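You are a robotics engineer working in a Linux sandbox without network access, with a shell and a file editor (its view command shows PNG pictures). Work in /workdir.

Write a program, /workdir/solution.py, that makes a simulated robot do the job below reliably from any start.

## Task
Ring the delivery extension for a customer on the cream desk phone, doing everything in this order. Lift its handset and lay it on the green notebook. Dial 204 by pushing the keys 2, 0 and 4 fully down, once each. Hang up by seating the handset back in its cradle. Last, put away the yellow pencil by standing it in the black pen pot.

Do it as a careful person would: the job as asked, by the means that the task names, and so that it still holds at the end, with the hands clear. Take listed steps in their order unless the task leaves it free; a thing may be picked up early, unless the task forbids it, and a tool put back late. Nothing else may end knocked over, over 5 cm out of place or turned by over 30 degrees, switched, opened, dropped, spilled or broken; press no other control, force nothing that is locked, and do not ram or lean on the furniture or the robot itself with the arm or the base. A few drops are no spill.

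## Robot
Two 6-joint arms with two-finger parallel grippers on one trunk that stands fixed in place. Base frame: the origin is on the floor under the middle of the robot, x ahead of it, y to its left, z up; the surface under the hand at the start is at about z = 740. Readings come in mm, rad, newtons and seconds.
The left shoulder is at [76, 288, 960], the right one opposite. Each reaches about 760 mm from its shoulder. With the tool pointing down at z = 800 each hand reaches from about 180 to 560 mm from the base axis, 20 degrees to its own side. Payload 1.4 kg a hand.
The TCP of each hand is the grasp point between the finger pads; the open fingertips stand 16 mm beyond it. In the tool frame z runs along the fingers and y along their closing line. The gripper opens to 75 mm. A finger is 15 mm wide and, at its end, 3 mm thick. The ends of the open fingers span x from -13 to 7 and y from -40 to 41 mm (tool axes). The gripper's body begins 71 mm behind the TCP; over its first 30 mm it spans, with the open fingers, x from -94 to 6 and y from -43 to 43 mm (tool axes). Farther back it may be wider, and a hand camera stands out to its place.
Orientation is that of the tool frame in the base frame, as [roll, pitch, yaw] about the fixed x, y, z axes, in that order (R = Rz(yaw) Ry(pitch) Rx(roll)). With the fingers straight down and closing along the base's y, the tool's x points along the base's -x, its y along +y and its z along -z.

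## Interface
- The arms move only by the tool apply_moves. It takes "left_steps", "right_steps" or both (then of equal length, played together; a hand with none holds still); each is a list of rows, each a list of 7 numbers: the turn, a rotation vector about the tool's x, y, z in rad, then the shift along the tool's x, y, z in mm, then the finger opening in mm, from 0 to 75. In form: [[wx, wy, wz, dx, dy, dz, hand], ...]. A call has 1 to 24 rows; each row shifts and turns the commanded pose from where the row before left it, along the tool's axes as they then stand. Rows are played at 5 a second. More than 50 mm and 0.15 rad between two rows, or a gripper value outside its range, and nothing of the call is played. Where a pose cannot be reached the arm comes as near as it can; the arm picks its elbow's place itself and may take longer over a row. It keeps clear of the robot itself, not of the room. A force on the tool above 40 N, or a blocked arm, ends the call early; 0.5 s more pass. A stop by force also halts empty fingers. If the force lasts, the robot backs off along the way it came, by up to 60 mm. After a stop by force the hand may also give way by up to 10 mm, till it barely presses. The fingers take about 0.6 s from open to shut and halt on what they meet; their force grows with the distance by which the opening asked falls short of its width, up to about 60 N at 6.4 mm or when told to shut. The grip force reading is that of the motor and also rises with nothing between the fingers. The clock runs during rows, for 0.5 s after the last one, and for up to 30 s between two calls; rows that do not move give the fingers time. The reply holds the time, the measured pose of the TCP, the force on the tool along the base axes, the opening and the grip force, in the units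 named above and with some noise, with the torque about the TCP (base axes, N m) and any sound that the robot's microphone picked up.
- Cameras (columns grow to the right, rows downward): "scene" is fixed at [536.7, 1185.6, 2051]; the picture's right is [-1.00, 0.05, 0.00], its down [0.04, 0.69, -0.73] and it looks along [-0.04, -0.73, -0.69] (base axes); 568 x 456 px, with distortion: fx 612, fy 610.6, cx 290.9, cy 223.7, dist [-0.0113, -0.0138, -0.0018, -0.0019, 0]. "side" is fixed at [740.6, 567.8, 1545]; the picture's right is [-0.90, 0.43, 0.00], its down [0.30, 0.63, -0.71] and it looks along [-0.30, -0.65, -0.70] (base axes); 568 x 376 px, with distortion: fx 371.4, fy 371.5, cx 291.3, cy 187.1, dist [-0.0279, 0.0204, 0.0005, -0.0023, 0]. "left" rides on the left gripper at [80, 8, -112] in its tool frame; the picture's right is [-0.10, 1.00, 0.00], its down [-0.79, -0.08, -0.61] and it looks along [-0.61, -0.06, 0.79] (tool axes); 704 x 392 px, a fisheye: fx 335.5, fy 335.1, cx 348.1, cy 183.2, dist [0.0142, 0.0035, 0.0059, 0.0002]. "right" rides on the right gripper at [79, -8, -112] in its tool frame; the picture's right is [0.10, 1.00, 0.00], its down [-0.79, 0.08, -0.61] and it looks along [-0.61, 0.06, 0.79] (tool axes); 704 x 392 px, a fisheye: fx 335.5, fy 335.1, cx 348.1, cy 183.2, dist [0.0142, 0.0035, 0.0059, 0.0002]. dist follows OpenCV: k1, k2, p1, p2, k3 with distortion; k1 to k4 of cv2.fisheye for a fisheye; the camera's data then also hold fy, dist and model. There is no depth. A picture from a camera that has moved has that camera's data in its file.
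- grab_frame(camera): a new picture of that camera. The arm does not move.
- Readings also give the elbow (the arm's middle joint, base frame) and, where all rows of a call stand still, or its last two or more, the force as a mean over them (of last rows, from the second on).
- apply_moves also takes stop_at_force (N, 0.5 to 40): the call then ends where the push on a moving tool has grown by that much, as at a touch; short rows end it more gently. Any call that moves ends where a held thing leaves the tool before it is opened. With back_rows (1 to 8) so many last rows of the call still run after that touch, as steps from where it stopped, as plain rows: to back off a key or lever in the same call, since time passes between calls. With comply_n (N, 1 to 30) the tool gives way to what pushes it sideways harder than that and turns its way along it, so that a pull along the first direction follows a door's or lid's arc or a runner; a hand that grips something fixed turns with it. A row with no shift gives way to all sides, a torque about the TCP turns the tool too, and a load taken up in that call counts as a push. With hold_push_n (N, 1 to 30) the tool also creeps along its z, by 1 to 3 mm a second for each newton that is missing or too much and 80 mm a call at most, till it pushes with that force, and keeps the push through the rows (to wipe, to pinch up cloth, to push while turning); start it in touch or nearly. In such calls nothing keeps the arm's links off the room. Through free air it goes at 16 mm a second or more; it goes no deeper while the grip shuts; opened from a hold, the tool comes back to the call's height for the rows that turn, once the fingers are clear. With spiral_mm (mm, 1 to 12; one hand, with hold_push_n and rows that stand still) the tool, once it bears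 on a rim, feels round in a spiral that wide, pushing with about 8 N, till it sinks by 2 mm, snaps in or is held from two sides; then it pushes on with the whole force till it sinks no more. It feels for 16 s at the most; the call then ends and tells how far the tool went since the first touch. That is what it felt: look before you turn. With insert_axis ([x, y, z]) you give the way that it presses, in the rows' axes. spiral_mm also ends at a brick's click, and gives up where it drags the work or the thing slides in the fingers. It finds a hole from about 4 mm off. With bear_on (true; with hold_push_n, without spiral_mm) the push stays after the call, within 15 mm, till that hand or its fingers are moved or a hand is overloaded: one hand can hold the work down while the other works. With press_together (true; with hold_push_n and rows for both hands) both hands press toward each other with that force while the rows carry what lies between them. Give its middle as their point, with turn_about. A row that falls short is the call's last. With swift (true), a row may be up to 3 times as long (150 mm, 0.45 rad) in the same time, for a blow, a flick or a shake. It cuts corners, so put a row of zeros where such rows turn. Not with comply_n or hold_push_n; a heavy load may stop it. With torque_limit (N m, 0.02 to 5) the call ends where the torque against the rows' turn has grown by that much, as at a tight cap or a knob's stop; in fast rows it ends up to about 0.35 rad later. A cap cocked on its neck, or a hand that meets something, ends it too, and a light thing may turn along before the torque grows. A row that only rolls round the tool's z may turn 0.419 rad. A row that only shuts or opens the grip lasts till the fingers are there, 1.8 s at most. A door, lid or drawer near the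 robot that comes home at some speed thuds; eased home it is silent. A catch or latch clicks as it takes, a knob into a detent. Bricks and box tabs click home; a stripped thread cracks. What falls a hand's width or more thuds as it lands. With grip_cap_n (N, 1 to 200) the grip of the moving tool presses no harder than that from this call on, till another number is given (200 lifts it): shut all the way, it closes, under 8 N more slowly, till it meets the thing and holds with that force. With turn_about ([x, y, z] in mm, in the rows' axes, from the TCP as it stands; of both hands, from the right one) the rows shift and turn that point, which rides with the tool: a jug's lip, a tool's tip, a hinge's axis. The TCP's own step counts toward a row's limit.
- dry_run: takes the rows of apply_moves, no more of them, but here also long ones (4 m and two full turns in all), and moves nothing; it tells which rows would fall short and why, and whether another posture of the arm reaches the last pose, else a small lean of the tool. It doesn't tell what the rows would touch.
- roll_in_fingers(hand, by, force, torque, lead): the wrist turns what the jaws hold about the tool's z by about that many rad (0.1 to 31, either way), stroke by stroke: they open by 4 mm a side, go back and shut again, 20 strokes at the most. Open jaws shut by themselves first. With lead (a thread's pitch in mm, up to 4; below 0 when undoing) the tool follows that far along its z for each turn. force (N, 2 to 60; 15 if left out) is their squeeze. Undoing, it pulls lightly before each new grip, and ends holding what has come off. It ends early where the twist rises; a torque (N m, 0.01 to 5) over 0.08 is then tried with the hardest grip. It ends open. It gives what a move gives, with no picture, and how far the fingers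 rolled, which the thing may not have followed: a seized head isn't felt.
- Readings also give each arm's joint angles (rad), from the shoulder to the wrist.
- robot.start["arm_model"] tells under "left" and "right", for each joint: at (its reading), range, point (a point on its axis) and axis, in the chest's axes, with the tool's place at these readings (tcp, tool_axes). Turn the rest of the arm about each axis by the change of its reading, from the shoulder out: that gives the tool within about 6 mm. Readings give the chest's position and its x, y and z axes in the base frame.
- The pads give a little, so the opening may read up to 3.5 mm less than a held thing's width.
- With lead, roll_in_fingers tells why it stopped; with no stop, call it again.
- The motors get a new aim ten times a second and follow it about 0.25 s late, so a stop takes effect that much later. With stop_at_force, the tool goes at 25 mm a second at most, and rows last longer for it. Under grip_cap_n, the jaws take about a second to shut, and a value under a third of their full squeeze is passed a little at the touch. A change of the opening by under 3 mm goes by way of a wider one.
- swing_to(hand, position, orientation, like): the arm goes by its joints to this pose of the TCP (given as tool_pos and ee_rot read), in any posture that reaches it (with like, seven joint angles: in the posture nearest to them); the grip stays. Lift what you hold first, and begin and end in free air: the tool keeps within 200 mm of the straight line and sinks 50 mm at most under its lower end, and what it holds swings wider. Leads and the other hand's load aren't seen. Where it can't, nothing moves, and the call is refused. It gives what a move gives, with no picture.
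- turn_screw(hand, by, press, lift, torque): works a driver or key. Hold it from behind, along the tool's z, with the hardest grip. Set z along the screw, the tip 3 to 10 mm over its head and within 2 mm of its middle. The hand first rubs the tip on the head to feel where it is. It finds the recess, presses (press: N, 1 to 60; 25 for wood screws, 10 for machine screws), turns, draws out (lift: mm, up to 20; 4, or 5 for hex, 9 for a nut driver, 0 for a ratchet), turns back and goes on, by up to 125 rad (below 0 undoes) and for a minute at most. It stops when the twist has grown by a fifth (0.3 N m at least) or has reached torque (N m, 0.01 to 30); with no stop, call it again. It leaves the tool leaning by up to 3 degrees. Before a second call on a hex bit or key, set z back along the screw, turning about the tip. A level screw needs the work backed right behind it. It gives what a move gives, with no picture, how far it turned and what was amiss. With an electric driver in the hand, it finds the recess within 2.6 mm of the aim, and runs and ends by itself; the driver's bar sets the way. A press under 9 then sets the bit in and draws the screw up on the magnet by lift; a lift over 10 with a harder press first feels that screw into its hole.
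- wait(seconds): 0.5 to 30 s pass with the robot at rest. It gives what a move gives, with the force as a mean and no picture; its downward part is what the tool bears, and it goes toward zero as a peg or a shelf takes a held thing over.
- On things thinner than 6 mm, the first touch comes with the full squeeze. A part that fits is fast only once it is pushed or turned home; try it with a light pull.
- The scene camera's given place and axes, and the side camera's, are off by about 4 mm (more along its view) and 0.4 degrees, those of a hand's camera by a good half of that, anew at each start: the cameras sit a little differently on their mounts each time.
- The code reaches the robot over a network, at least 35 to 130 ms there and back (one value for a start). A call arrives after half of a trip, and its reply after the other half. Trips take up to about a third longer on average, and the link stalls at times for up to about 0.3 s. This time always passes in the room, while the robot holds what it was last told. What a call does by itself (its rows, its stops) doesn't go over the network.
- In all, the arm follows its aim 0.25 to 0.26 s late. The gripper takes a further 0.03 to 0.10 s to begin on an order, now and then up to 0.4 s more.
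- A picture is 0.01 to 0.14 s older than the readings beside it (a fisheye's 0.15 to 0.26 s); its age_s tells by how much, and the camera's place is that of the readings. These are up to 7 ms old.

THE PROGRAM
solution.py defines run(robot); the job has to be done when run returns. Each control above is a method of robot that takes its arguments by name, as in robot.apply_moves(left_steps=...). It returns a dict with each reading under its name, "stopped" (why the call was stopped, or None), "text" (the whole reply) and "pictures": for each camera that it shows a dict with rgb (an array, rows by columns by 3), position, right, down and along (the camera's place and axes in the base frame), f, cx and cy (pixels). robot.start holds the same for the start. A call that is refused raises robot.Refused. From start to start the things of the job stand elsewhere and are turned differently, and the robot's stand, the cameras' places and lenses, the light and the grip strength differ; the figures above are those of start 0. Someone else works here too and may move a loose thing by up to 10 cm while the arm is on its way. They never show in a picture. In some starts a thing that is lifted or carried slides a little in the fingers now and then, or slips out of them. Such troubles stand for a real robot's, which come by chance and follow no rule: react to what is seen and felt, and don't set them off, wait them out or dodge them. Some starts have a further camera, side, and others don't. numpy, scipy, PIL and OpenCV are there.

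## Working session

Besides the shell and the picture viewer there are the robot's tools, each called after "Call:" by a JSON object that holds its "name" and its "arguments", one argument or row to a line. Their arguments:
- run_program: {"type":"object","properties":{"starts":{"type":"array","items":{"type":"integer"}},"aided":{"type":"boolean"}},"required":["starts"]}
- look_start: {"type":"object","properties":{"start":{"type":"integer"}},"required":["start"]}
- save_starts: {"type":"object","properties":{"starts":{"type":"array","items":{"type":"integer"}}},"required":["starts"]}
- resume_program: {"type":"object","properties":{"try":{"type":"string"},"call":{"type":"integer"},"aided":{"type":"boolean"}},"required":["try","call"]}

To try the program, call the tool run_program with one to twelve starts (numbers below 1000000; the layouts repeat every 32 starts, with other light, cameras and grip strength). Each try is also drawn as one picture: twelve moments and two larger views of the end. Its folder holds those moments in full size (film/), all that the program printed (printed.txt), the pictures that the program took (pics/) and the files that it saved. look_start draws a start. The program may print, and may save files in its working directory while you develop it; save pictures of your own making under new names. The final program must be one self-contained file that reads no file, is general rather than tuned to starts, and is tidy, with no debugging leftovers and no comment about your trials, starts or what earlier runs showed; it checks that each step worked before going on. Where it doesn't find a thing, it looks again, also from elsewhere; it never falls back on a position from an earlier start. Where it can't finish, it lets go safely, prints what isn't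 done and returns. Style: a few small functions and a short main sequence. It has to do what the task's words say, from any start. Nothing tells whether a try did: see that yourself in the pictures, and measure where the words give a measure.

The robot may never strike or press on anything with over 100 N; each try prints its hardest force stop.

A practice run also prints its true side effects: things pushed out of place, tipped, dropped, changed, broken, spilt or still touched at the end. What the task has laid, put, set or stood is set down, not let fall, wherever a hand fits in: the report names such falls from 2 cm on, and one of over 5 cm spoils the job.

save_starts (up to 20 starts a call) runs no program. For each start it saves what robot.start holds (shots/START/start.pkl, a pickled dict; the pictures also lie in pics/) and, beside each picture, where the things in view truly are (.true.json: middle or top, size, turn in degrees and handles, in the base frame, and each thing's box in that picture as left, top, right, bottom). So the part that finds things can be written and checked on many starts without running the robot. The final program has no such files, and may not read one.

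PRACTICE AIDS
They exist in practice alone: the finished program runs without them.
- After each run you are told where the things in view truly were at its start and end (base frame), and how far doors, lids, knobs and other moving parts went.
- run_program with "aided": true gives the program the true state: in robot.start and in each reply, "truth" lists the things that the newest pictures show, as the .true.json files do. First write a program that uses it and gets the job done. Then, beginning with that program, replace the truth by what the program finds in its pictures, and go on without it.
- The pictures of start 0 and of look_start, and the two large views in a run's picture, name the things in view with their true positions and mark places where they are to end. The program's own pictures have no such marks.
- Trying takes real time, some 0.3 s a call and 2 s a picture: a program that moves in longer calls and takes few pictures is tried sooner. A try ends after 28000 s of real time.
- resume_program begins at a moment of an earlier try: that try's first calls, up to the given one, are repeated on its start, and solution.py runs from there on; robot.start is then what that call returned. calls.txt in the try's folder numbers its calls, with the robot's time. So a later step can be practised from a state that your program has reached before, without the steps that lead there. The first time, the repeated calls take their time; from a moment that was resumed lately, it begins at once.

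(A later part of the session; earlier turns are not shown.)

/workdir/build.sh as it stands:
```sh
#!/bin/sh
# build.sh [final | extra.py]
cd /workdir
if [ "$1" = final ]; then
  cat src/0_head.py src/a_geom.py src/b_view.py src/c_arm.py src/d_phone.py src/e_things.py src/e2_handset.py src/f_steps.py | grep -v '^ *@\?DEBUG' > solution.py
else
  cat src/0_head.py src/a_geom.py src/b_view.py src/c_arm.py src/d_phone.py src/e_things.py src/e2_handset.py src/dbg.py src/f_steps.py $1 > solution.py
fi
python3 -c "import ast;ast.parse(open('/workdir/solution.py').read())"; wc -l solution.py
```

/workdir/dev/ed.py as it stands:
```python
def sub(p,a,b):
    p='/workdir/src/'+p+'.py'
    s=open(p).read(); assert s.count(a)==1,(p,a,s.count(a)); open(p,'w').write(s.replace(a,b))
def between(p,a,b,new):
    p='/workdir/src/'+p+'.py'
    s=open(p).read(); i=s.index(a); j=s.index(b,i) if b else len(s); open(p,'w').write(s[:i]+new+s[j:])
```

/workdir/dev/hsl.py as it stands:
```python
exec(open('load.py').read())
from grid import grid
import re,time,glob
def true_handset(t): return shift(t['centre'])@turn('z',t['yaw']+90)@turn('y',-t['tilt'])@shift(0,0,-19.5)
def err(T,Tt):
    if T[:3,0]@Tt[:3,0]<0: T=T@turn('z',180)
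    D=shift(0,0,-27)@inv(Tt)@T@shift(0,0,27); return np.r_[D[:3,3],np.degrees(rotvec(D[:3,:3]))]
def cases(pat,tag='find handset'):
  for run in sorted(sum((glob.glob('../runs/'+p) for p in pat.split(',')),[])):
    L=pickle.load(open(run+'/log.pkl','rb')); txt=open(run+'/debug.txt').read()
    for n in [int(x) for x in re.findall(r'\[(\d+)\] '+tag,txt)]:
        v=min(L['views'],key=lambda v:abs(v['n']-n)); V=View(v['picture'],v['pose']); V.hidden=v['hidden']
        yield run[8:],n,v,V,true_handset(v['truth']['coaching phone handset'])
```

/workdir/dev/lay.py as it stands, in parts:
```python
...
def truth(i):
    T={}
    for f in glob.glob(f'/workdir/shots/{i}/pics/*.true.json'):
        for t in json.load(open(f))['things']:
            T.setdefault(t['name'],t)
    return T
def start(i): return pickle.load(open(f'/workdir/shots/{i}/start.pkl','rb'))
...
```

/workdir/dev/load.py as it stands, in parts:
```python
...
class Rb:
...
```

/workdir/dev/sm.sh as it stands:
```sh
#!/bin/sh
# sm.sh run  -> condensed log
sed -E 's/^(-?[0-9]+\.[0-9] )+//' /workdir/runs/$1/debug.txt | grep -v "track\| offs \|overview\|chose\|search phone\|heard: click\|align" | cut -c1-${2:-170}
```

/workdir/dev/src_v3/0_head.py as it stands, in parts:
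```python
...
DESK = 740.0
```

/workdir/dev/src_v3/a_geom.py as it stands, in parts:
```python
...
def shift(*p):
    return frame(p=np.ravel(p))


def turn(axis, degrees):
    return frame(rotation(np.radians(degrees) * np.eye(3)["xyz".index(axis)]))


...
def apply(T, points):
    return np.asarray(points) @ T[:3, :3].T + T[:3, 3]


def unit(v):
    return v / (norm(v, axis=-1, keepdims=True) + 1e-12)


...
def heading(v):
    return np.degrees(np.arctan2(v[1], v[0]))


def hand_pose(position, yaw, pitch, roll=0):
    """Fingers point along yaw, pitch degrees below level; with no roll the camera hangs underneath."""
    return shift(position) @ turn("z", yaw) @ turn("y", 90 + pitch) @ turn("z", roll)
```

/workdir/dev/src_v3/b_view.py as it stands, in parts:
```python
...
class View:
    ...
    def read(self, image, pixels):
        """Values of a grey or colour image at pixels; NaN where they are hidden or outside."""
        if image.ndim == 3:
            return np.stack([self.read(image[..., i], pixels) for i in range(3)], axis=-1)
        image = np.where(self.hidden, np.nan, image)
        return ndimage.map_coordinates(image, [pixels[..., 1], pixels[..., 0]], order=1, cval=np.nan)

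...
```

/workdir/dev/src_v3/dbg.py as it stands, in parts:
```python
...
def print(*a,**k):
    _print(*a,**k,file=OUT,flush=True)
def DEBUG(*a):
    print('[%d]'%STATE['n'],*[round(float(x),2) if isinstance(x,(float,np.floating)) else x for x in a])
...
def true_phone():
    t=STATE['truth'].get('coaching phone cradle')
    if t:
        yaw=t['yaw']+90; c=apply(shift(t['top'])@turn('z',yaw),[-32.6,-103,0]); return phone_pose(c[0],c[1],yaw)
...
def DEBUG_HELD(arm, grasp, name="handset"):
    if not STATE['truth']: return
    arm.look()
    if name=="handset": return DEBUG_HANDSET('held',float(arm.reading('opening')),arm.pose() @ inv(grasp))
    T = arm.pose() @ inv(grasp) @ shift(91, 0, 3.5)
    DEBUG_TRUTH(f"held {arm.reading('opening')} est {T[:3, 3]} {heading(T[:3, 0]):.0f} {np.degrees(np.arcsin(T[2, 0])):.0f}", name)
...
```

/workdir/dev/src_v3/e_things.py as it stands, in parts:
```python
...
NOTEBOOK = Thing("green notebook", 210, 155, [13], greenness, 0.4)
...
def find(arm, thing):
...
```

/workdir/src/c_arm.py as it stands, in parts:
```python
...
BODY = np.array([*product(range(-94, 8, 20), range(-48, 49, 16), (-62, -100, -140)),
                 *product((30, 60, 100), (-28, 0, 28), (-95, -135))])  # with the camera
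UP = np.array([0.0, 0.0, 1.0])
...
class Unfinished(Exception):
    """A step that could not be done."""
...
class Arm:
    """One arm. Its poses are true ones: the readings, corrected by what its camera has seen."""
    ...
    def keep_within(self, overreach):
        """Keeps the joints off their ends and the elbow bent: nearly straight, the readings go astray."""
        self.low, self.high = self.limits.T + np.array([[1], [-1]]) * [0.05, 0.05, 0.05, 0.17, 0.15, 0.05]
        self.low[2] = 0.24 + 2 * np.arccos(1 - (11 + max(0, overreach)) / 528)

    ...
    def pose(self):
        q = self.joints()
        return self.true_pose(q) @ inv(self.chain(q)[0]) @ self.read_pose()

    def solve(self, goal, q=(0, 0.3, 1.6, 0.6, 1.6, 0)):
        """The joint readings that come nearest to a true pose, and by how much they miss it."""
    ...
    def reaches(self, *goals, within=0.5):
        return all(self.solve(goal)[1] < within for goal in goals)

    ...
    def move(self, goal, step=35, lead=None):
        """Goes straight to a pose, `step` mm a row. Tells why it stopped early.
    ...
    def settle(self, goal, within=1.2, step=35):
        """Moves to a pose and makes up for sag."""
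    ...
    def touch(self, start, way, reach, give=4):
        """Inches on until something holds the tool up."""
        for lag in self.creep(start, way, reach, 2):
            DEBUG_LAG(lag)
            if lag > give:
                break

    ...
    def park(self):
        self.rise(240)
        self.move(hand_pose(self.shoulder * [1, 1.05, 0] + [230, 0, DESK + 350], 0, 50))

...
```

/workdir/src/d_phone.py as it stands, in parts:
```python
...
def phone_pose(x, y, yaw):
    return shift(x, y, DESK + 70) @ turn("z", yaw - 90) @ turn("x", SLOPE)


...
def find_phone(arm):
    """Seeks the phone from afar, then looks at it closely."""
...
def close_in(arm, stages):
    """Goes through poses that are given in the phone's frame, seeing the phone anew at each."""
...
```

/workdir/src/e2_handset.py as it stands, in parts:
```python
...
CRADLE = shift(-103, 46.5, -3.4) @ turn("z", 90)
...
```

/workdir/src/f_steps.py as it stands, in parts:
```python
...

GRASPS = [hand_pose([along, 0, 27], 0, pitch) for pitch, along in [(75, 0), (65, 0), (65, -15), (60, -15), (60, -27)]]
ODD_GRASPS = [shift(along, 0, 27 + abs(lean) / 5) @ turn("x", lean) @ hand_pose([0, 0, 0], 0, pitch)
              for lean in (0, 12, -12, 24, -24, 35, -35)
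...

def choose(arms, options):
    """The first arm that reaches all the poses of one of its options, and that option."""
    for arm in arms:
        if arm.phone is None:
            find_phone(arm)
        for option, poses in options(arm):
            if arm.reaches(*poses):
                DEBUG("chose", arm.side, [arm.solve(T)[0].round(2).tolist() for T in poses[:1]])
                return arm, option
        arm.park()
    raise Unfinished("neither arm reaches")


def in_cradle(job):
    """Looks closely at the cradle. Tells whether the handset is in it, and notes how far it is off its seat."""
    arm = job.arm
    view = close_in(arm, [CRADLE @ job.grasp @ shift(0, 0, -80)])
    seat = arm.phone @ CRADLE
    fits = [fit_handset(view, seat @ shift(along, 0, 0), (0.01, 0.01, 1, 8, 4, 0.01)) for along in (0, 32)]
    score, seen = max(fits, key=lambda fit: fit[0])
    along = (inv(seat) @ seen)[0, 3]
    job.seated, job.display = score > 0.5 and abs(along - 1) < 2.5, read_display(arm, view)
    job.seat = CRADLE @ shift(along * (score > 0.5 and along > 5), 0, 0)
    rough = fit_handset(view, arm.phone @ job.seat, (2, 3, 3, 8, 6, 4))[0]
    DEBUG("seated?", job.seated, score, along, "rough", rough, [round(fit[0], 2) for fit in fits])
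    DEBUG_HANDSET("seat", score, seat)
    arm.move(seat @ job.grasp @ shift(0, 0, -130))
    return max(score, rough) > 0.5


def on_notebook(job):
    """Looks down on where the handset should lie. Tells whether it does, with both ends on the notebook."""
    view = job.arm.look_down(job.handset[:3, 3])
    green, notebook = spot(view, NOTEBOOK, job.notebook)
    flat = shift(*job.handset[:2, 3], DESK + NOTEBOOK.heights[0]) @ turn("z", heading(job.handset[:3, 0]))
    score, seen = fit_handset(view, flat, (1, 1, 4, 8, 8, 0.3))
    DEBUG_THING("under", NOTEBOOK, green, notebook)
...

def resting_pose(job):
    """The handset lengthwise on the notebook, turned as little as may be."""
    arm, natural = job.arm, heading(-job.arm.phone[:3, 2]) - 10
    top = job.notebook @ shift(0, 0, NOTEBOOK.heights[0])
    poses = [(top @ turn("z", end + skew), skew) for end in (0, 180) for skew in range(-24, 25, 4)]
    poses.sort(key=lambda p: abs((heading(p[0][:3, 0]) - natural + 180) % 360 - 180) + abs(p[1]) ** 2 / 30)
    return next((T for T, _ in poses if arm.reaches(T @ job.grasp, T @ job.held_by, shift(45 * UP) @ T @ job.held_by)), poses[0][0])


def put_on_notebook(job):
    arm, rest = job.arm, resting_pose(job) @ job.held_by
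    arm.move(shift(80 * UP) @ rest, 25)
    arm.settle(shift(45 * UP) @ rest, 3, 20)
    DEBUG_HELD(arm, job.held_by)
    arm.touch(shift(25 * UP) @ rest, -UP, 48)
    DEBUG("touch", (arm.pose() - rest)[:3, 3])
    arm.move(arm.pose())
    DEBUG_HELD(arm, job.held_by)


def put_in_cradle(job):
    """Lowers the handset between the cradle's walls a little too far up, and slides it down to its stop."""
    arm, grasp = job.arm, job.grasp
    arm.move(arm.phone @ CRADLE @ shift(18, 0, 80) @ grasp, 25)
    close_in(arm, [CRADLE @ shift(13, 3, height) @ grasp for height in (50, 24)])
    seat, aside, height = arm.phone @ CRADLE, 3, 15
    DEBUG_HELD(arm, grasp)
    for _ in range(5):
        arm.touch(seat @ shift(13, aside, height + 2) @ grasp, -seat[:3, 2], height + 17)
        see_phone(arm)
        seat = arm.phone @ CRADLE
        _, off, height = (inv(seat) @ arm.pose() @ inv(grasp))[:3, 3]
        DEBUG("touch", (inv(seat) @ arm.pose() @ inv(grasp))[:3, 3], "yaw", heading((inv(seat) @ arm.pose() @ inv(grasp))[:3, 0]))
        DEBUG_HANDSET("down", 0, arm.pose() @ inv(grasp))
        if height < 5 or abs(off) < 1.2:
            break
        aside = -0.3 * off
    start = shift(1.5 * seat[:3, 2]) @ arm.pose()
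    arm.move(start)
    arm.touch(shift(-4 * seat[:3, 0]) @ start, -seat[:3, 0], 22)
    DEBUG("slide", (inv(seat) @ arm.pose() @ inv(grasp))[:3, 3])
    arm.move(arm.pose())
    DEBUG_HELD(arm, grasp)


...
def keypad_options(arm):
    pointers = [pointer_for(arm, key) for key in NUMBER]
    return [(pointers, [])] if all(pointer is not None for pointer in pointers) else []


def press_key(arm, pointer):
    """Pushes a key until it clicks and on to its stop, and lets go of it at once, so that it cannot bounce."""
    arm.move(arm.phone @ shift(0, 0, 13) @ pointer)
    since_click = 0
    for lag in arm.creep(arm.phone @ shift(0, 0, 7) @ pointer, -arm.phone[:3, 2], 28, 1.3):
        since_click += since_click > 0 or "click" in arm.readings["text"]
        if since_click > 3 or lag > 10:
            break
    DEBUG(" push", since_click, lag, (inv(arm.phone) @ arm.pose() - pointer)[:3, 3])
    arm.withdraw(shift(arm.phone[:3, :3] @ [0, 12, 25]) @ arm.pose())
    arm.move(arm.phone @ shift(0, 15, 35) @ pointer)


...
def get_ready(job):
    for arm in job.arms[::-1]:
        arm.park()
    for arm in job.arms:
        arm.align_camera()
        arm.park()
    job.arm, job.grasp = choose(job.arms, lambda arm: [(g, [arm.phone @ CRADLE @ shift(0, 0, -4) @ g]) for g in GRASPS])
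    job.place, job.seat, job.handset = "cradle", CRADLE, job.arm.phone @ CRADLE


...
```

```bash
cd /workdir && python3 - <<'EOF'
import sys; sys.path.insert(0,'dev')
from ed import *
sub('f_steps','''        if since_click > 3 or lag > 10:''','''        if lag > (3.5 if since_click > 3 else 10):''')
sub('f_steps','''GRASPS = [hand_pose([along, 0, 27], 0, pitch) for pitch, along in [(75, 0), (65, 0), (65, -15), (60, -15), (60, -27)]]
''','''GRASPS = [hand_pose([along, 0, height], 0, pitch) for pitch, along, height in
          [(75, 0, 27), (65, 0, 27), (65, -15, 27), (60, -15, 27), (60, -27, 27), (60, -34, 32)]]
''')
between('f_steps','def choose(arms, options):','def in_cradle(job):','''def choose(arms, options):
    """The first arm that reaches all the poses of one of its options, and that option; else the nearest miss."""
    misses = []
    for arm in arms:
        if arm.phone is None:
            find_phone(arm)
        for option, poses in options(arm):
            misses.append((max(arm.solve(T)[1] for T in poses), arm, option))
            if misses[-1][0] < 0.5:
                DEBUG("chose", arm.side, len(misses))
                return arm, option
        arm.park()
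    miss, arm, option = min(misses, key=lambda entry: entry[0], default=(np.inf, None, None))
    DEBUG("nearest miss", miss, arm and arm.side)
    if miss > 10:
        raise Unfinished("neither arm reaches")
    return arm, option


def resting_pose(arm, notebook, *grasps):
    """The handset lengthwise on the notebook, turned as little as may be; None if out of reach."""
    natural, top = heading(-arm.phone[:3, 2]) - 10, notebook @ shift(0, 0, NOTEBOOK.heights[0])
    poses = [(top @ turn("z", end + skew), skew) for end in (0, 180) for skew in range(-24, 25, 4)]
    poses.sort(key=lambda p: abs((heading(p[0][:3, 0]) - natural + 180) % 360 - 180) + abs(p[1]) ** 2 / 30)
    return next((T for T, _ in poses if arm.reaches(*(shift(h * UP) @ T @ g for g in grasps for h in (0, 45)))), None)


def handset_options(arm):
    notebook = find(arm, NOTEBOOK)
    close_in(arm, [CRADLE @ GRASPS[0] @ shift(0, 0, -130)])
    for grasp in GRASPS:
        if resting_pose(arm, notebook, grasp) is not None:
            yield grasp, [arm.phone @ CRADLE @ shift(0, 0, -4) @ grasp]


''')
between('f_steps','def resting_pose(job):','def put_in_cradle(job):','''def put_on_notebook(job):
    arm = job.arm
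    if (rest := resting_pose(arm, job.notebook, job.grasp, job.held_by)) is None:
        raise Unfinished("the notebook is out of reach")
    arm.move(shift(80 * UP) @ rest @ job.held_by, 25)
    arm.settle(shift(45 * UP) @ rest @ job.held_by, 3, 20)
    DEBUG_HELD(arm, job.held_by)
    arm.touch(shift(25 * UP) @ rest @ job.held_by, -UP, 48)
    DEBUG("touch", (arm.pose() - rest @ job.held_by)[:3, 3])
    arm.move(arm.pose())
    DEBUG_HELD(arm, job.held_by)


''')
sub('f_steps','''    job.arm, job.grasp = choose(job.arms, lambda arm: [(g, [arm.phone @ CRADLE @ shift(0, 0, -4) @ g]) for g in GRASPS])
''','''    job.arm, job.grasp = choose(job.arms, handset_options)
''')
sub('f_steps','''    return [(pointers, [])] if all(pointer is not None for pointer in pointers) else []
''','''    if all(pointer is not None for pointer in pointers):
        yield pointers, [arm.phone @ pointer for pointer in pointers]
''')
EOF
./build.sh; cd dev; cat > t5.py <<'EOF'
exec(open('hsl.py').read()); DEBUG=lambda *a:0
s=start(0); rb=Rb(s)
arm=Arm(rb,'left',dict(s)); arm.keep_within(0)
P=phone_pose(715,-114,0)
for g in GRASPS:
    T=P@CRADLE@shift(0,0,-4)@g; d=unit((T[:3,3]-arm.shoulder)*[1,1,0])
    print(max([m for m in range(-40,61,2) if arm.reaches(shift(d*m)@T)],default=-99), 'lowest body', apply(T,BODY)[:,2].min()-DESK)
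for i in range(32):
    T=truth(i); c=T['coaching phone cradle']; STATE['truth']=T; arm.phone=true_phone(); n=T['notebook']
    nb=shift(*n['centre'][:2],DESK)@turn('z',n['yaw']+90)
    t=time.time()
    ok=[resting_pose(arm,nb,g) for g in GRASPS]
    print(i,arm.phone[:2,3].round(),n['centre'][:2],n['yaw'],[int(arm.reaches(arm.phone@CRADLE@shift(0,0,-4)@g)) for g in GRASPS],[None if r is None else round(heading(r[:3,0])) for r in ok],'%.1fs'%(time.time()-t))
EOF
python3 t5.py
```

```text
1222 solution.py
-32 lowest body 67.73765991659002
-10 lowest body 46.21493041072131
-2 lowest body 34.72426376393662
4 lowest body 24.744838685241575
10 lowest body 15.552305367813915
18 lowest body 13.403932314413737
0 [663. -14.] [371.0, 176.0] 111.0 [1, 1, 1, 1, 1, 1] [5, 5, 5, 5, 5, 5] 0.0s
1 [663. -64.] [388.0, 127.0] -70.0 [1, 1, 1, 1, 1, 1] [4, 4, 4, 4, 4, 4] 0.0s
2 [713. -64.] [435.0, 184.0] 103.0 [0, 1, 1, 1, 1, 1] [-3, -3, -3, -3, -3, -3] 0.0s
3 [663.  36.] [349.0, 250.0] -88.0 [1, 1, 1, 1, 1, 1] [-10, -10, -10, -10, -10, -10] 0.0s
4 [ 713. -114.] [376.0, 58.0] -109.0 [0, 0, 1, 1, 1, 1] [-11, -11, -11, -11, -11, -11] 0.0s
5 [663. -14.] [390.0, 212.0] 179.0 [1, 1, 1, 1, 1, 1] [-75, -75, -75, -75, -75, -75] 0.0s
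6 [663. -64.] [417.0, 135.0] -152.0 [1, 1, 1, 1, 1, 1] [-46, -46, -46, -46, -46, -46] 0.0s
7 [663. -14.] [401.0, 265.0] -159.0 [1, 1, 1, 1, 1, 1] [-53, -53, -53, -53, -53, -53] 0.0s
8 [550. 388.] [388.0, 293.0] -44.0 [1, 1, 1, 1, 1, 0] [38, 38, 38, 38, 38, 38] 0.0s
9 [663.  36.] [402.0, 263.0] -145.0 [1, 1, 1, 1, 1, 1] [-39, -39, -39, -39, -39, -39] 0.0s
10 [663. -14.] [340.0, 216.0] 77.0 [1, 1, 1, 1, 1, 1] [-9, -9, -9, -9, -9, -9] 0.0s
11 [663.  36.] [301.0, 202.0] 179.0 [1, 1, 1, 1, 1, 1] [-75, -75, -75, -75, -75, -75] 0.0s
12 [713. -14.] [442.0, 162.0] -93.0 [1, 1, 1, 1, 1, 1] [-11, -11, -11, -11, -11, -11] 0.0s
13 [663. -14.] [410.0, 156.0] -76.0 [1, 1, 1, 1, 1, 1] [-2, -2, -2, -2, -2, -2] 0.0s
14 [713. -14.] [440.0, 145.0] -30.0 [1, 1, 1, 1, 1, 1] [44, 44, 44, 44, 44, 44] 0.0s
15 [ 713. -114.] [398.0, 103.0] 94.0 [0, 0, 1, 1, 1, 1] [-8, -8, -8, -8, -8, -8] 0.0s
16 [663. -64.] [420.0, 137.0] -120.0 [1, 1, 1, 1, 1, 1] [-14, -14, -14, -14, -14, -14] 0.0s
17 [ 663. -114.] [474.0, -28.0] -162.0 [1, 1, 1, 1, 1, 1] [-56, -56, -56, -56, -56, -56] 0.0s
18 [663.  36.] [362.0, 312.0] -56.0 [1, 1, 1, 1, 1, 1] [18, 18, 18, 18, 18, 18] 0.0s
19 [713. -64.] [435.0, 177.0] -156.0 [0, 1, 1, 1, 1, 1] [-50, -50, -50, -50, -50, -50] 0.0s
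20 [ 663. -114.] [342.0, 117.0] 88.0 [1, 1, 1, 1, 1, 1] [-10, -10, -10, -10, -10, -10] 0.0s
21 [663. -14.] [395.0, 262.0] -129.0 [1, 1, 1, 1, 1, 1] [-23, -23, -23, -23, -23, -23] 0.0s
22 [663. -14.] [425.0, 269.0] 89.0 [1, 1, 1, 1, 1, 1] [-9, -9, -9, -9, -9, -9] 0.0s
23 [ 713. -114.] [466.0, 138.0] -102.0 [0, 0, 1, 1, 1, 1] [-12, -12, -12, -12, -12, -12] 0.0s
24 [713. -64.] [376.0, 59.0] 81.0 [0, 1, 1, 1, 1, 1] [-9, -9, -9, -9, -9, -9] 0.0s
25 [663. -64.] [355.0, 101.0] -139.0 [1, 1, 1, 1, 1, 1] [-33, -33, -33, -33, -33, -33] 0.0s
26 [713. -64.] [476.0, 204.0] -33.0 [0, 1, 1, 1, 1, 1] [41, 41, 41, 41, 41, 41] 0.0s
27 [663. -64.] [415.0, 185.0] 169.0 [1, 1, 1, 1, 1, 1] [63, 63, 63, 63, 63, 63] 0.0s
28 [663. -14.] [414.0, 166.0] -64.0 [1, 1, 1, 1, 1, 1] [10, 10, 10, 10, 10, 10] 0.0s
29 [713. -14.] [458.0, 202.0] -137.0 [1, 1, 1, 1, 1, 1] [-31, -31, -31, -31, -31, -31] 0.0s
30 [ 713. -114.] [433.0, 161.0] -87.0 [0, 0, 1, 1, 1, 1] [-9, -9, -9, -9, -9, -9] 0.0s
31 [663. -64.] [415.0, 222.0] -136.0 [1, 1, 1, 1, 1, 1] [-30, -30, -30, -30, -30, -30] 0.0s
```

Call:
{"name": "run_program", "arguments": {
  "starts": [132,151,158,183,136,155,119]
}}

```text
start 132: the program ran to its end; ended at 319 s after 297 calls; force stops 0; side effects: none; picture: runs/018_start132/film.png
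truly, at the start (base frame, mm): coaching phone handset middle [731.0, -11.0, 856.0], turned -90.0 degrees; notebook middle [376.0, 58.0, 746.0], turned -109.0 degrees; coaching phone two key middle [726.0, -114.0, 823.0], slid to 0.0 (shut 0.0, open 2.0); coaching phone zero key middle [691.0, -114.0, 780.0], slid to 0.0 (shut 0.0, open 2.0); coaching phone four key middle [715.0, -93.0, 809.0], slid to 0.0 (shut 0.0, open 2.0); coaching phone cradle top [746.0, -11.0, 844.0], turned -90.0 degrees; pencil middle [400.0, -191.0, 743.0], turned 180.0 degrees; pen pot middle [480.0, -290.0, 787.0], turned -154.0 degrees; ballpoint middle [481.0, -265.0, 805.0], turned -64.0 degrees; ballpoint middle [500.0, -305.0, 805.0], turned -64.0 degrees
truly, at the end (base frame, mm): coaching phone handset middle [617.0, -20.0, 796.0], turned -90.0 degrees; notebook middle [376.0, 58.0, 746.0], turned -109.0 degrees; coaching phone two key middle [726.0, -114.0, 823.0], slid to 0.0 (shut 0.0, open 2.0); coaching phone zero key middle [691.0, -114.0, 780.0], slid to 0.0 (shut 0.0, open 2.0); coaching phone four key middle [715.0, -93.0, 809.0], slid to 0.0 (shut 0.0, open 2.0); coaching phone cradle top [746.0, -11.0, 844.0], turned -90.0 degrees; pencil middle [400.0, -191.0, 743.0], turned 180.0 degrees; pen pot middle [480.0, -290.0, 787.0], turned -154.0 degrees; ballpoint middle [481.0, -265.0, 805.0], turned -64.0 degrees; ballpoint middle [500.0, -305.0, 805.0], turned -64.0 degrees
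truly, parts that move: coaching phone two key slides from 0 (shut) to 2 (open) mm: 0 at the start, 0 to 1.5 on the way, 0 at the end; coaching phone zero key slides from 0 (shut) to 2 (open) mm: 0 at the start, 0 to 1.5 on the way, 0 at the end; coaching phone four key slides from 0 (shut) to 2 (open) mm: 0 at the start, 0 to 1.5 on the way, 0 at the end; coaching phone speaker key slides from 0 (shut) to 2 (open) mm: 0 at the start, 0 to 0 on the way, 0 at the end; coaching phone hash key slides from 0 (shut) to 2 (open) mm: 0 at the start, 0 to 0 on the way, 0 at the end; coaching phone star key slides from 0 (shut) to 2 (open) mm: 0 at the start, 0 to 0 on the way, 0 at the end; coaching phone nine key slides from 0 (shut) to 2 (open) mm: 0 at the start, 0 to 0 on the way, 0 at the end; coaching phone eight key slides from 0 (shut) to 2 (open) mm: 0 at the start, 0 to 0 on the way, 0 at the end

start 151: the program ran to its end; ended at 373 s after 341 calls; force stops 0; side effects: none; picture: runs/018_start151/film.png
truly, at the start (base frame, mm): coaching phone handset middle [731.0, -11.0, 856.0], turned -90.0 degrees; notebook middle [466.0, 138.0, 746.0], turned -102.0 degrees; coaching phone two key middle [726.0, -114.0, 823.0], slid to 0.0 (shut 0.0, open 2.0); coaching phone zero key middle [691.0, -114.0, 780.0], slid to 0.0 (shut 0.0, open 2.0); coaching phone four key middle [715.0, -93.0, 809.0], slid to 0.0 (shut 0.0, open 2.0); coaching phone cradle top [746.0, -11.0, 844.0], turned -90.0 degrees; pencil middle [400.0, -191.0, 743.0], turned 180.0 degrees; pen pot middle [497.0, -278.0, 787.0], turned 32.0 degrees; ballpoint middle [475.0, -266.0, 805.0], turned 122.0 degrees; ballpoint middle [498.0, -303.0, 805.0], turned 122.0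 degrees; mug middle [640.0, -270.0, 787.0], turned 20.0 degrees
truly, at the end (base frame, mm): coaching phone handset middle [731.0, -13.0, 856.0], turned -90.0 degrees; notebook middle [466.0, 138.0, 746.0], turned -102.0 degrees; coaching phone two key middle [726.0, -114.0, 823.0], slid to 0.0 (shut 0.0, open 2.0); coaching phone zero key middle [691.0, -114.0, 780.0], slid to 0.0 (shut 0.0, open 2.0); coaching phone four key middle [715.0, -93.0, 809.0], slid to 0.0 (shut 0.0, open 2.0); coaching phone cradle top [746.0, -11.0, 844.0], turned -90.0 degrees; pencil middle [501.0, -262.0, 808.0], turned 71.0 degrees; pen pot middle [497.0, -278.0, 787.0], turned 32.0 degrees; ballpoint middle [475.0, -266.0, 805.0], turned 122.0 degrees; ballpoint middle [498.0, -303.0, 805.0], turned 122.0 degrees
truly, parts that move: coaching phone two key slides from 0 (shut) to 2 (open) mm: 0 at the start, 0 to 1.5 on the way, 0 at the end; coaching phone zero key slides from 0 (shut) to 2 (open) mm: 0 at the start, 0 to 1.5 on the way, 0 at the end; coaching phone four key slides from 0 (shut) to 2 (open) mm: 0 at the start, 0 to 1.5 on the way, 0 at the end; coaching phone hash key slides from 0 (shut) to 2 (open) mm: 0 at the start, 0 to 0 on the way, 0 at the end; coaching phone speaker key slides from 0 (shut) to 2 (open) mm: 0 at the start, 0 to 0 on the way, 0 at the end; coaching phone star key slides from 0 (shut) to 2 (open) mm: 0 at the start, 0 to 0 on the way, 0 at the end; coaching phone nine key slides from 0 (shut) to 2 (open) mm: 0 at the start, 0 to 0 on the way, 0 at the end; coaching phone eight key slides from 0 (shut) to 2 (open) mm: 0 at the start, 0 to 0 on the way, 0 at the end

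start 158: the program ran to its end; ended at 397 s after 353 calls; force stops 0; side effects: none; picture: runs/018_start158/film.png
truly, at the start (base frame, mm): coaching phone handset middle [731.0, -11.0, 856.0], turned -90.0 degrees; notebook middle [433.0, 161.0, 746.0], turned -87.0 degrees; coaching phone two key middle [726.0, -114.0, 823.0], slid to 0.0 (shut 0.0, open 2.0); coaching phone zero key middle [691.0, -114.0, 780.0], slid to 0.0 (shut 0.0, open 2.0); coaching phone four key middle [715.0, -93.0, 809.0], slid to 0.0 (shut 0.0, open 2.0); coaching phone cradle top [746.0, -11.0, 844.0], turned -90.0 degrees; pencil middle [400.0, -191.0, 743.0], turned 180.0 degrees; pen pot middle [481.0, -269.0, 787.0], turned 84.0 degrees; ballpoint middle [458.0, -279.0, 805.0], turned 174.0 degrees; ballpoint middle [502.0, -284.0, 805.0], turned 174.0 degrees; mug middle [640.0, -270.0, 787.0], turned 20.0 degrees
truly, at the end (base frame, mm): coaching phone handset middle [731.0, -12.0, 856.0], turned -90.0 degrees; notebook middle [433.0, 161.0, 746.0], turned -87.0 degrees; coaching phone two key middle [726.0, -114.0, 823.0], slid to 0.0 (shut 0.0, open 2.0); coaching phone zero key middle [691.0, -114.0, 780.0], slid to 0.0 (shut 0.0, open 2.0); coaching phone four key middle [715.0, -93.0, 809.0], slid to 0.0 (shut 0.0, open 2.0); coaching phone cradle top [746.0, -11.0, 844.0], turned -90.0 degrees; pencil middle [503.0, -273.0, 818.0], turned 88.0 degrees; pen pot middle [484.0, -270.0, 787.0], turned 85.0 degrees; ballpoint middle [462.0, -280.0, 805.0], turned 175.0 degrees; ballpoint middle [514.0, -281.0, 803.0], turned 169.0 degrees
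truly, parts that move: coaching phone two key slides from 0 (shut) to 2 (open) mm: 0 at the start, 0 to 1.5 on the way, 0 at the end; coaching phone zero key slides from 0 (shut) to 2 (open) mm: 0 at the start, 0 to 1.5 on the way, 0 at the end; coaching phone four key slides from 0 (shut) to 2 (open) mm: 0 at the start, 0 to 1.5 on the way, 0 at the end; coaching phone speaker key slides from 0 (shut) to 2 (open) mm: 0 at the start, 0 to 0 on the way, 0 at the end; coaching phone hash key slides from 0 (shut) to 2 (open) mm: 0 at the start, 0 to 0 on the way, 0 at the end; coaching phone star key slides from 0 (shut) to 2 (open) mm: 0 at the start, 0 to 0 on the way, 0 at the end; coaching phone nine key slides from 0 (shut) to 2 (open) mm: 0 at the start, 0 to 0 on the way, 0 at the end; coaching phone eight key slides from 0 (shut) to 2 (open) mm: 0 at the start, 0 to 0 on the way, 0 at the end

start 183: the program ran to its end; ended at 331 s after 290 calls; force stops 0; side effects: none; picture: runs/018_start183/film.png
truly, at the start (base frame, mm): coaching phone handset middle [731.0, -11.0, 856.0], turned -90.0 degrees; notebook middle [466.0, 138.0, 746.0], turned -102.0 degrees; coaching phone two key middle [726.0, -114.0, 823.0], slid to 0.0 (shut 0.0, open 2.0); coaching phone zero key middle [691.0, -114.0, 780.0], slid to 0.0 (shut 0.0, open 2.0); coaching phone four key middle [715.0, -93.0, 809.0], slid to 0.0 (shut 0.0, open 2.0); coaching phone cradle top [746.0, -11.0, 844.0], turned -90.0 degrees; pencil middle [400.0, -191.0, 743.0], turned 180.0 degrees; pen pot middle [497.0, -278.0, 787.0], turned 32.0 degrees; ballpoint middle [475.0, -266.0, 805.0], turned 122.0 degrees; ballpoint middle [498.0, -303.0, 805.0], turned 122.0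 degrees; mug middle [640.0, -270.0, 787.0], turned 20.0 degrees
truly, at the end (base frame, mm): coaching phone handset middle [731.0, -12.0, 856.0], turned -90.0 degrees; notebook middle [466.0, 138.0, 746.0], turned -102.0 degrees; coaching phone two key middle [726.0, -114.0, 823.0], slid to 0.0 (shut 0.0, open 2.0); coaching phone zero key middle [691.0, -114.0, 780.0], slid to 0.0 (shut 0.0, open 2.0); coaching phone four key middle [715.0, -93.0, 809.0], slid to 0.0 (shut 0.0, open 2.0); coaching phone cradle top [746.0, -11.0, 844.0], turned -90.0 degrees; pencil middle [500.0, -260.0, 809.0], turned 71.0 degrees; pen pot middle [497.0, -278.0, 787.0], turned 32.0 degrees; ballpoint middle [475.0, -266.0, 805.0], turned 122.0 degrees; ballpoint middle [498.0, -303.0, 805.0], turned 122.0 degrees
truly, parts that move: coaching phone two key slides from 0 (shut) to 2 (open) mm: 0 at the start, 0 to 1.5 on the way, 0 at the end; coaching phone zero key slides from 0 (shut) to 2 (open) mm: 0 at the start, 0 to 1.5 on the way, 0 at the end; coaching phone four key slides from 0 (shut) to 2 (open) mm: 0 at the start, 0 to 1.5 on the way, 0 at the end; coaching phone hash key slides from 0 (shut) to 2 (open) mm: 0 at the start, 0 to 0 on the way, 0 at the end; coaching phone speaker key slides from 0 (shut) to 2 (open) mm: 0 at the start, 0 to 0 on the way, 0 at the end; coaching phone star key slides from 0 (shut) to 2 (open) mm: 0 at the start, 0 to 0 on the way, 0 at the end; coaching phone nine key slides from 0 (shut) to 2 (open) mm: 0 at the start, 0 to 0 on the way, 0 at the end; coaching phone eight key slides from 0 (shut) to 2 (open) mm: 0 at the start, 0 to 0 on the way, 0 at the end

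start 136: the program ran to its end; ended at 334 s after 309 calls; force stops 0; side effects: none; picture: runs/018_start136/film.png
truly, at the start (base frame, mm): coaching phone handset middle [489.0, 474.0, 856.0], turned -45.0 degrees; notebook middle [388.0, 293.0, 746.0], turned -44.0 degrees; coaching phone two key middle [559.0, 398.0, 823.0], slid to 0.0 (shut 0.0, open 2.0); coaching phone zero key middle [534.0, 372.0, 780.0], slid to 0.0 (shut 0.0, open 2.0); coaching phone four key middle [536.0, 404.0, 809.0], slid to 0.0 (shut 0.0, open 2.0); coaching phone cradle top [500.0, 484.0, 844.0], turned -45.0 degrees; pencil middle [383.0, 112.0, 743.0], turned -135.0 degrees; pen pot middle [511.0, 81.0, 787.0], turned 105.0 degrees; return form middle [350.0, 704.0, 744.0], its own corners [[175.0, 681.0, 744.0], [328.0, 529.0, 745.0], [525.0, 726.0, 744.0], [372.0, 879.0, 744.0]], 100% lying open; letter tray middle [350.0, 704.0, 772.0], turned -45.0 degrees; ballpoint middle [493.0, 64.0, 805.0], turned -165.0 degrees; ballpoint middle [536.0, 75.0, 805.0], turned -165.0 degrees; coaching phone mail key middle [522.0, 434.0, 823.0], slid to 0.0 (shut 0.0, open 2.0); coaching phone redial key middle [509.0, 422.0, 801.0], slid to 0.0 (shut 0.0, open 2.0)
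truly, at the end (base frame, mm): coaching phone handset middle [487.0, 476.0, 856.0], turned -45.0 degrees; notebook middle [388.0, 293.0, 746.0], turned -44.0 degrees; coaching phone two key middle [559.0, 398.0, 823.0], slid to 0.0 (shut 0.0, open 2.0); coaching phone zero key middle [533.0, 373.0, 780.0], slid to 0.0 (shut 0.0, open 2.0); coaching phone four key middle [536.0, 405.0, 809.0], slid to 0.0 (shut 0.0, open 2.0); coaching phone cradle top [500.0, 485.0, 844.0], turned -45.0 degrees; pencil middle [534.0, 78.0, 818.0], turned 103.0 degrees; pen pot middle [513.0, 81.0, 787.0], turned 105.0 degrees; coaching phone mail key middle [522.0, 435.0, 823.0], slid to 0.0 (shut 0.0, open 2.0); coaching phone redial key middle [509.0, 423.0, 801.0], slid to 0.0 (shut 0.0, open 2.0); coaching phone one key middle [544.0, 413.0, 823.0], slid to 0.0 (shut 0.0, open 2.0); coaching phone seven key middle [527.0, 396.0, 795.0], slid to 0.0 (shut 0.0, open 2.0); coaching phone five key middle [550.0, 390.0, 809.0], slid to 0.0 (shut 0.0, open 2.0); coaching phone star key middle [519.0, 388.0, 780.0], slid to 0.0 (shut 0.0, open 2.0); coaching phone eight key middle [542.0, 381.0, 795.0], slid to 0.0 (shut 0.0, open 2.0); coaching phone three key middle [574.0, 383.0, 823.0], slid to 0.0 (shut 0.0, open 2.0)
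truly, parts that move: coaching phone two key slides from 0 (shut) to 2 (open) mm: 0 at the start, 0 to 1.5 on the way, 0 at the end; coaching phone zero key slides from 0 (shut) to 2 (open) mm: 0 at the start, 0 to 1.5 on the way, 0 at the end; coaching phone four key slides from 0 (shut) to 2 (open) mm: 0 at the start, 0 to 1.5 on the way, 0 at the end; coaching phone mail key slides from 0 (shut) to 2 (open) mm: 0 at the start, 0 to 0 on the way, 0 at the end; coaching phone redial key slides from 0 (shut) to 2 (open) mm: 0 at the start, 0 to 0 on the way, 0 at the end; coaching phone one key slides from 0 (shut) to 2 (open) mm: 0 at the start, 0 to 0 on the way, 0 at the end; coaching phone seven key slides from 0 (shut) to 2 (open) mm: 0 at the start, 0 to 0 on the way, 0 at the end; coaching phone five key slides from 0 (shut) to 2 (open) mm: 0 at the start, 0 to 0 on the way, 0 at the end

start 155: the program ran to its end; ended at 350 s after 305 calls; force stops 0; side effects: none; picture: runs/018_start155/film.png
truly, at the start (base frame, mm): coaching phone handset middle [681.0, 39.0, 856.0], turned -90.0 degrees; notebook middle [415.0, 185.0, 746.0], turned 169.0 degrees; coaching phone two key middle [676.0, -64.0, 823.0], slid to 0.0 (shut 0.0, open 2.0); coaching phone zero key middle [641.0, -64.0, 780.0], slid to 0.0 (shut 0.0, open 2.0); coaching phone four key middle [665.0, -43.0, 809.0], slid to 0.0 (shut 0.0, open 2.0); coaching phone cradle top [696.0, 39.0, 844.0], turned -90.0 degrees; pencil middle [350.0, -141.0, 743.0], turned -180.0 degrees; pen pot middle [432.0, -211.0, 787.0], turned -72.0 degrees; ballpoint middle [407.0, -206.0, 805.0], turned 18.0 degrees; ballpoint middle [449.0, -193.0, 805.0], turned 18.0 degrees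; sponge middle [560.0, -360.0, 756.0]; mug middle [590.0, -220.0, 787.0], turned 20.0 degrees; coaching phone speaker key middle [641.0, -119.0, 780.0], slid to 0.0 (shut 0.0, open 2.0); ticket card middle [570.0, -530.0, 740.0], turned -87.0 degrees; coaching phone mute key middle [658.0, -119.0, 801.0], slid to 0.0 (shut 0.0, open 2.0); coaching phone hold key middle [676.0, -119.0, 823.0], slid to 0.0 (shut 0.0, open 2.0)
truly, at the end (base frame, mm): coaching phone handset middle [681.0, 40.0, 856.0], turned -90.0 degrees; notebook middle [415.0, 185.0, 746.0], turned 169.0 degrees; coaching phone two key middle [676.0, -64.0, 823.0], slid to 0.0 (shut 0.0, open 2.0); coaching phone zero key middle [641.0, -64.0, 780.0], slid to 0.0 (shut 0.0, open 2.0); coaching phone four key middle [665.0, -43.0, 809.0], slid to 0.0 (shut 0.0, open 2.0); coaching phone cradle top [696.0, 39.0, 844.0], turned -90.0 degrees; pencil middle [454.0, -208.0, 818.0], turned 109.0 degrees; pen pot middle [434.0, -211.0, 787.0], turned -72.0 degrees; ballpoint middle [409.0, -208.0, 804.0], turned 17.0 degrees; ballpoint middle [456.0, -195.0, 803.0], turned 25.0 degrees; sponge middle [560.0, -360.0, 756.0]; mug middle [590.0, -220.0, 787.0], turned 20.0 degrees
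truly, parts that move: coaching phone two key slides from 0 (shut) to 2 (open) mm: 0 at the start, 0 to 1.5 on the way, 0 at the end; coaching phone zero key slides from 0 (shut) to 2 (open) mm: 0 at the start, 0 to 1.5 on the way, 0 at the end; coaching phone four key slides from 0 (shut) to 2 (open) mm: 0 at the start, 0 to 1.5 on the way, 0 at the end; coaching phone speaker key slides from 0 (shut) to 2 (open) mm: 0 at the start, 0 to 0 on the way, 0 at the end; coaching phone mute key slides from 0 (shut) to 2 (open) mm: 0 at the start, 0 to 0 on the way, 0 at the end; coaching phone hold key slides from 0 (shut) to 2 (open) mm: 0 at the start, 0 to 0 on the way, 0 at the end; coaching phone redial key slides from 0 (shut) to 2 (open) mm: 0 at the start, 0 to 0 on the way, 0 at the end; coaching phone mail key slides from 0 (shut) to 2 (open) mm: 0 at the start, 0 to 0 on the way, 0 at the end

start 119: the program ran to its end; ended at 319 s after 303 calls; force stops 0; side effects: none; picture: runs/018_start119/film.png
truly, at the start (base frame, mm): coaching phone handset middle [731.0, -11.0, 856.0], turned -90.0 degrees; notebook middle [466.0, 138.0, 746.0], turned -102.0 degrees; coaching phone two key middle [726.0, -114.0, 823.0], slid to 0.0 (shut 0.0, open 2.0); coaching phone zero key middle [691.0, -114.0, 780.0], slid to 0.0 (shut 0.0, open 2.0); coaching phone four key middle [715.0, -93.0, 809.0], slid to 0.0 (shut 0.0, open 2.0); coaching phone cradle top [746.0, -11.0, 844.0], turned -90.0 degrees; pencil middle [400.0, -191.0, 743.0], turned 180.0 degrees; pen pot middle [497.0, -278.0, 787.0], turned 32.0 degrees; ballpoint middle [475.0, -266.0, 805.0], turned 122.0 degrees; ballpoint middle [498.0, -303.0, 805.0], turned 122.0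 degrees; mug middle [640.0, -270.0, 787.0], turned 20.0 degrees
truly, at the end (base frame, mm): coaching phone handset middle [731.0, -15.0, 856.0], turned -90.0 degrees; notebook middle [466.0, 138.0, 746.0], turned -102.0 degrees; coaching phone two key middle [726.0, -114.0, 823.0], slid to 0.0 (shut 0.0, open 2.0); coaching phone zero key middle [691.0, -114.0, 780.0], slid to 0.0 (shut 0.0, open 2.0); coaching phone four key middle [715.0, -93.0, 809.0], slid to 0.0 (shut 0.0, open 2.0); coaching phone cradle top [746.0, -11.0, 844.0], turned -90.0 degrees; pencil middle [514.0, -268.0, 817.0], turned 70.0 degrees; pen pot middle [498.0, -277.0, 787.0], turned 33.0 degrees; ballpoint middle [476.0, -266.0, 805.0], turned 123.0 degrees; ballpoint middle [500.0, -302.0, 805.0], turned 123.0 degrees
truly, parts that move: coaching phone two key slides from 0 (shut) to 2 (open) mm: 0 at the start, 0 to 1.5 on the way, 0 at the end; coaching phone zero key slides from 0 (shut) to 2 (open) mm: 0 at the start, 0 to 1.5 on the way, 0 at the end; coaching phone four key slides from 0 (shut) to 2 (open) mm: 0 at the start, 0 to 1.5 on the way, 0 at the end; coaching phone hash key slides from 0 (shut) to 2 (open) mm: 0 at the start, 0 to 0 on the way, 0 at the end; coaching phone speaker key slides from 0 (shut) to 2 (open) mm: 0 at the start, 0 to 0 on the way, 0 at the end; coaching phone star key slides from 0 (shut) to 2 (open) mm: 0 at the start, 0 to 0 on the way, 0 at the end; coaching phone nine key slides from 0 (shut) to 2 (open) mm: 0 at the start, 0 to 0 on the way, 0 at the end; coaching phone eight key slides from 0 (shut) to 2 (open) mm: 0 at the start, 0 to 0 on the way, 0 at the end
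```

```bash
cd /workdir && dev/sm.sh 018_start132 190 | awk -F'[][]' '$2>=160 || $2==""' | head -60; for r in runs/018*; do echo "== $r";  dev/sm.sh $(basename $r) 150 | grep "yaw\|slide\|seated\|display\|!\|nearest\|in pot"; grep -h chose $r/debug.txt | tr '\n' ' '; done
```

```text
[160] text height 21.77
[171]  push 4 3.68 [ 0.2 -0.2 -1. ]
[178] text height 13.36
[181] ===== hang_up
[185] under green notebook 0.59 ([366.0, 53.0], 160) None
[185] on notebook? handset 0.76 [364.   48.8 752.9] -12 0 err None
[185] place notebook
[189] near handset 0.69 [367.1  49.4 753.8] -12 0 err None
[194] near handset 0.57 [367.4  50.9 752. ] -12 -1 err None
[198] take 41.5
[215] touch [22.4 -1.4 17. ] yaw 0.62
[215] down handset 0 [746.1 -12.4 871.8] 1 51 err None
[220] touch [16.8  1.3 19. ] yaw 0.17
[220] down handset 0 [740.2 -10.  869.3] 0 50 err None
[226] touch [18.1 -0.1 22. ] yaw 0.13
[226] down handset 0 [738.7 -12.8 872.2] 0 50 err None
[238] slide [-6.8 -0.1 21.9]
[240] let go at [725.5 -12.3 858. ]
Not done: hang up, stand the pencil in the pot (the phone could not be kept in sight).
== runs/018_start119
[216] touch [15.1 -3.4  2.7] yaw 0.21
[224] slide [ 4.  -5.8  5.5]
[232] seated? True 0.83 2.28 rough 0.67 [np.float64(0.83), np.float64(0.29)]
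[233] display 0.17
[301] in pot? 0.81 0.16
[35] chose left 6 [97] chose right 1 [244] chose right 1 == runs/018_start132
[215] touch [22.4 -1.4 17. ] yaw 0.62
[220] touch [16.8  1.3 19. ] yaw 0.17
[226] touch [18.1 -0.1 22. ] yaw 0.13
[238] slide [-6.8 -0.1 21.9]
[39] chose left 4 [104] chose right 1 == runs/018_start136
[203] touch [14.9  1.4  7.3] yaw 0.18
[209] touch [17.  -1.6  8. ] yaw 0.05
[215] touch [13.3  1.   9.2] yaw 0.01
[224] slide [ 1.7  1.6 11. ]
[231] seated? True 0.79 0.6 rough 0.86 [np.float64(0.79), np.float64(0.53)]
[232] display -0.03
[307] in pot? 0.84 0.22
[41] chose left 1 [98] chose left 1 [244] chose left 11 == runs/018_start151
[255] touch [23.1 -0.3  8.4] yaw 0.34
[267] slide [ 2.  -0.4 10.9]
[275] seated? True 0.7 2.23 rough 0.69 [np.float64(0.7), np.float64(0.19)]
[276] display 0.15
[339] in pot? 0.79 0.18
[36] chose left 6 [142] chose right 1 [287] chose right 1 == runs/018_start155
[210] touch [19.4 -1.1  1.8] yaw -0.08
[220] slide [ 3.8 -1.9  4.4]
[230] seated? True 0.7 0.4 rough 0.83 [np.float64(0.7), np.float64(0.52)]
[231] display 0.03
[303] in pot? 0.89 0.15
[33] chose left 1 [94] chose right 1 [242] chose right 1 == runs/018_start158
[67] seated? True 0.74 0.88 rough 0.77 [np.float64(0.74), np.float64(0.17)]
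[259] touch [20.2 -1.5  3.3] yaw 0.77
[271] slide [ 2.5 -2.3  7.1]
[279] seated? True 0.6 1.58 rough 0.67 [np.float64(0.6), np.float64(0.06)]
[280] display 0.1
[351] in pot? 0.88 0.15
[33] chose left 5 [133] chose right 1 [291] chose right 1 == runs/018_start183
[206] touch [20.3 -0.8  8.6] yaw 0.68
[214] slide [ 8.8 -1.  11.4]
[221] seated? True 0.7 2.67 rough 0.53 [np.float64(0.7), np.float64(0.18)]
[222] display 0.01
[288] in pot? 0.73 0.17
[35] chose left 6 [93] chose right 1 [233] chose right 1 
```

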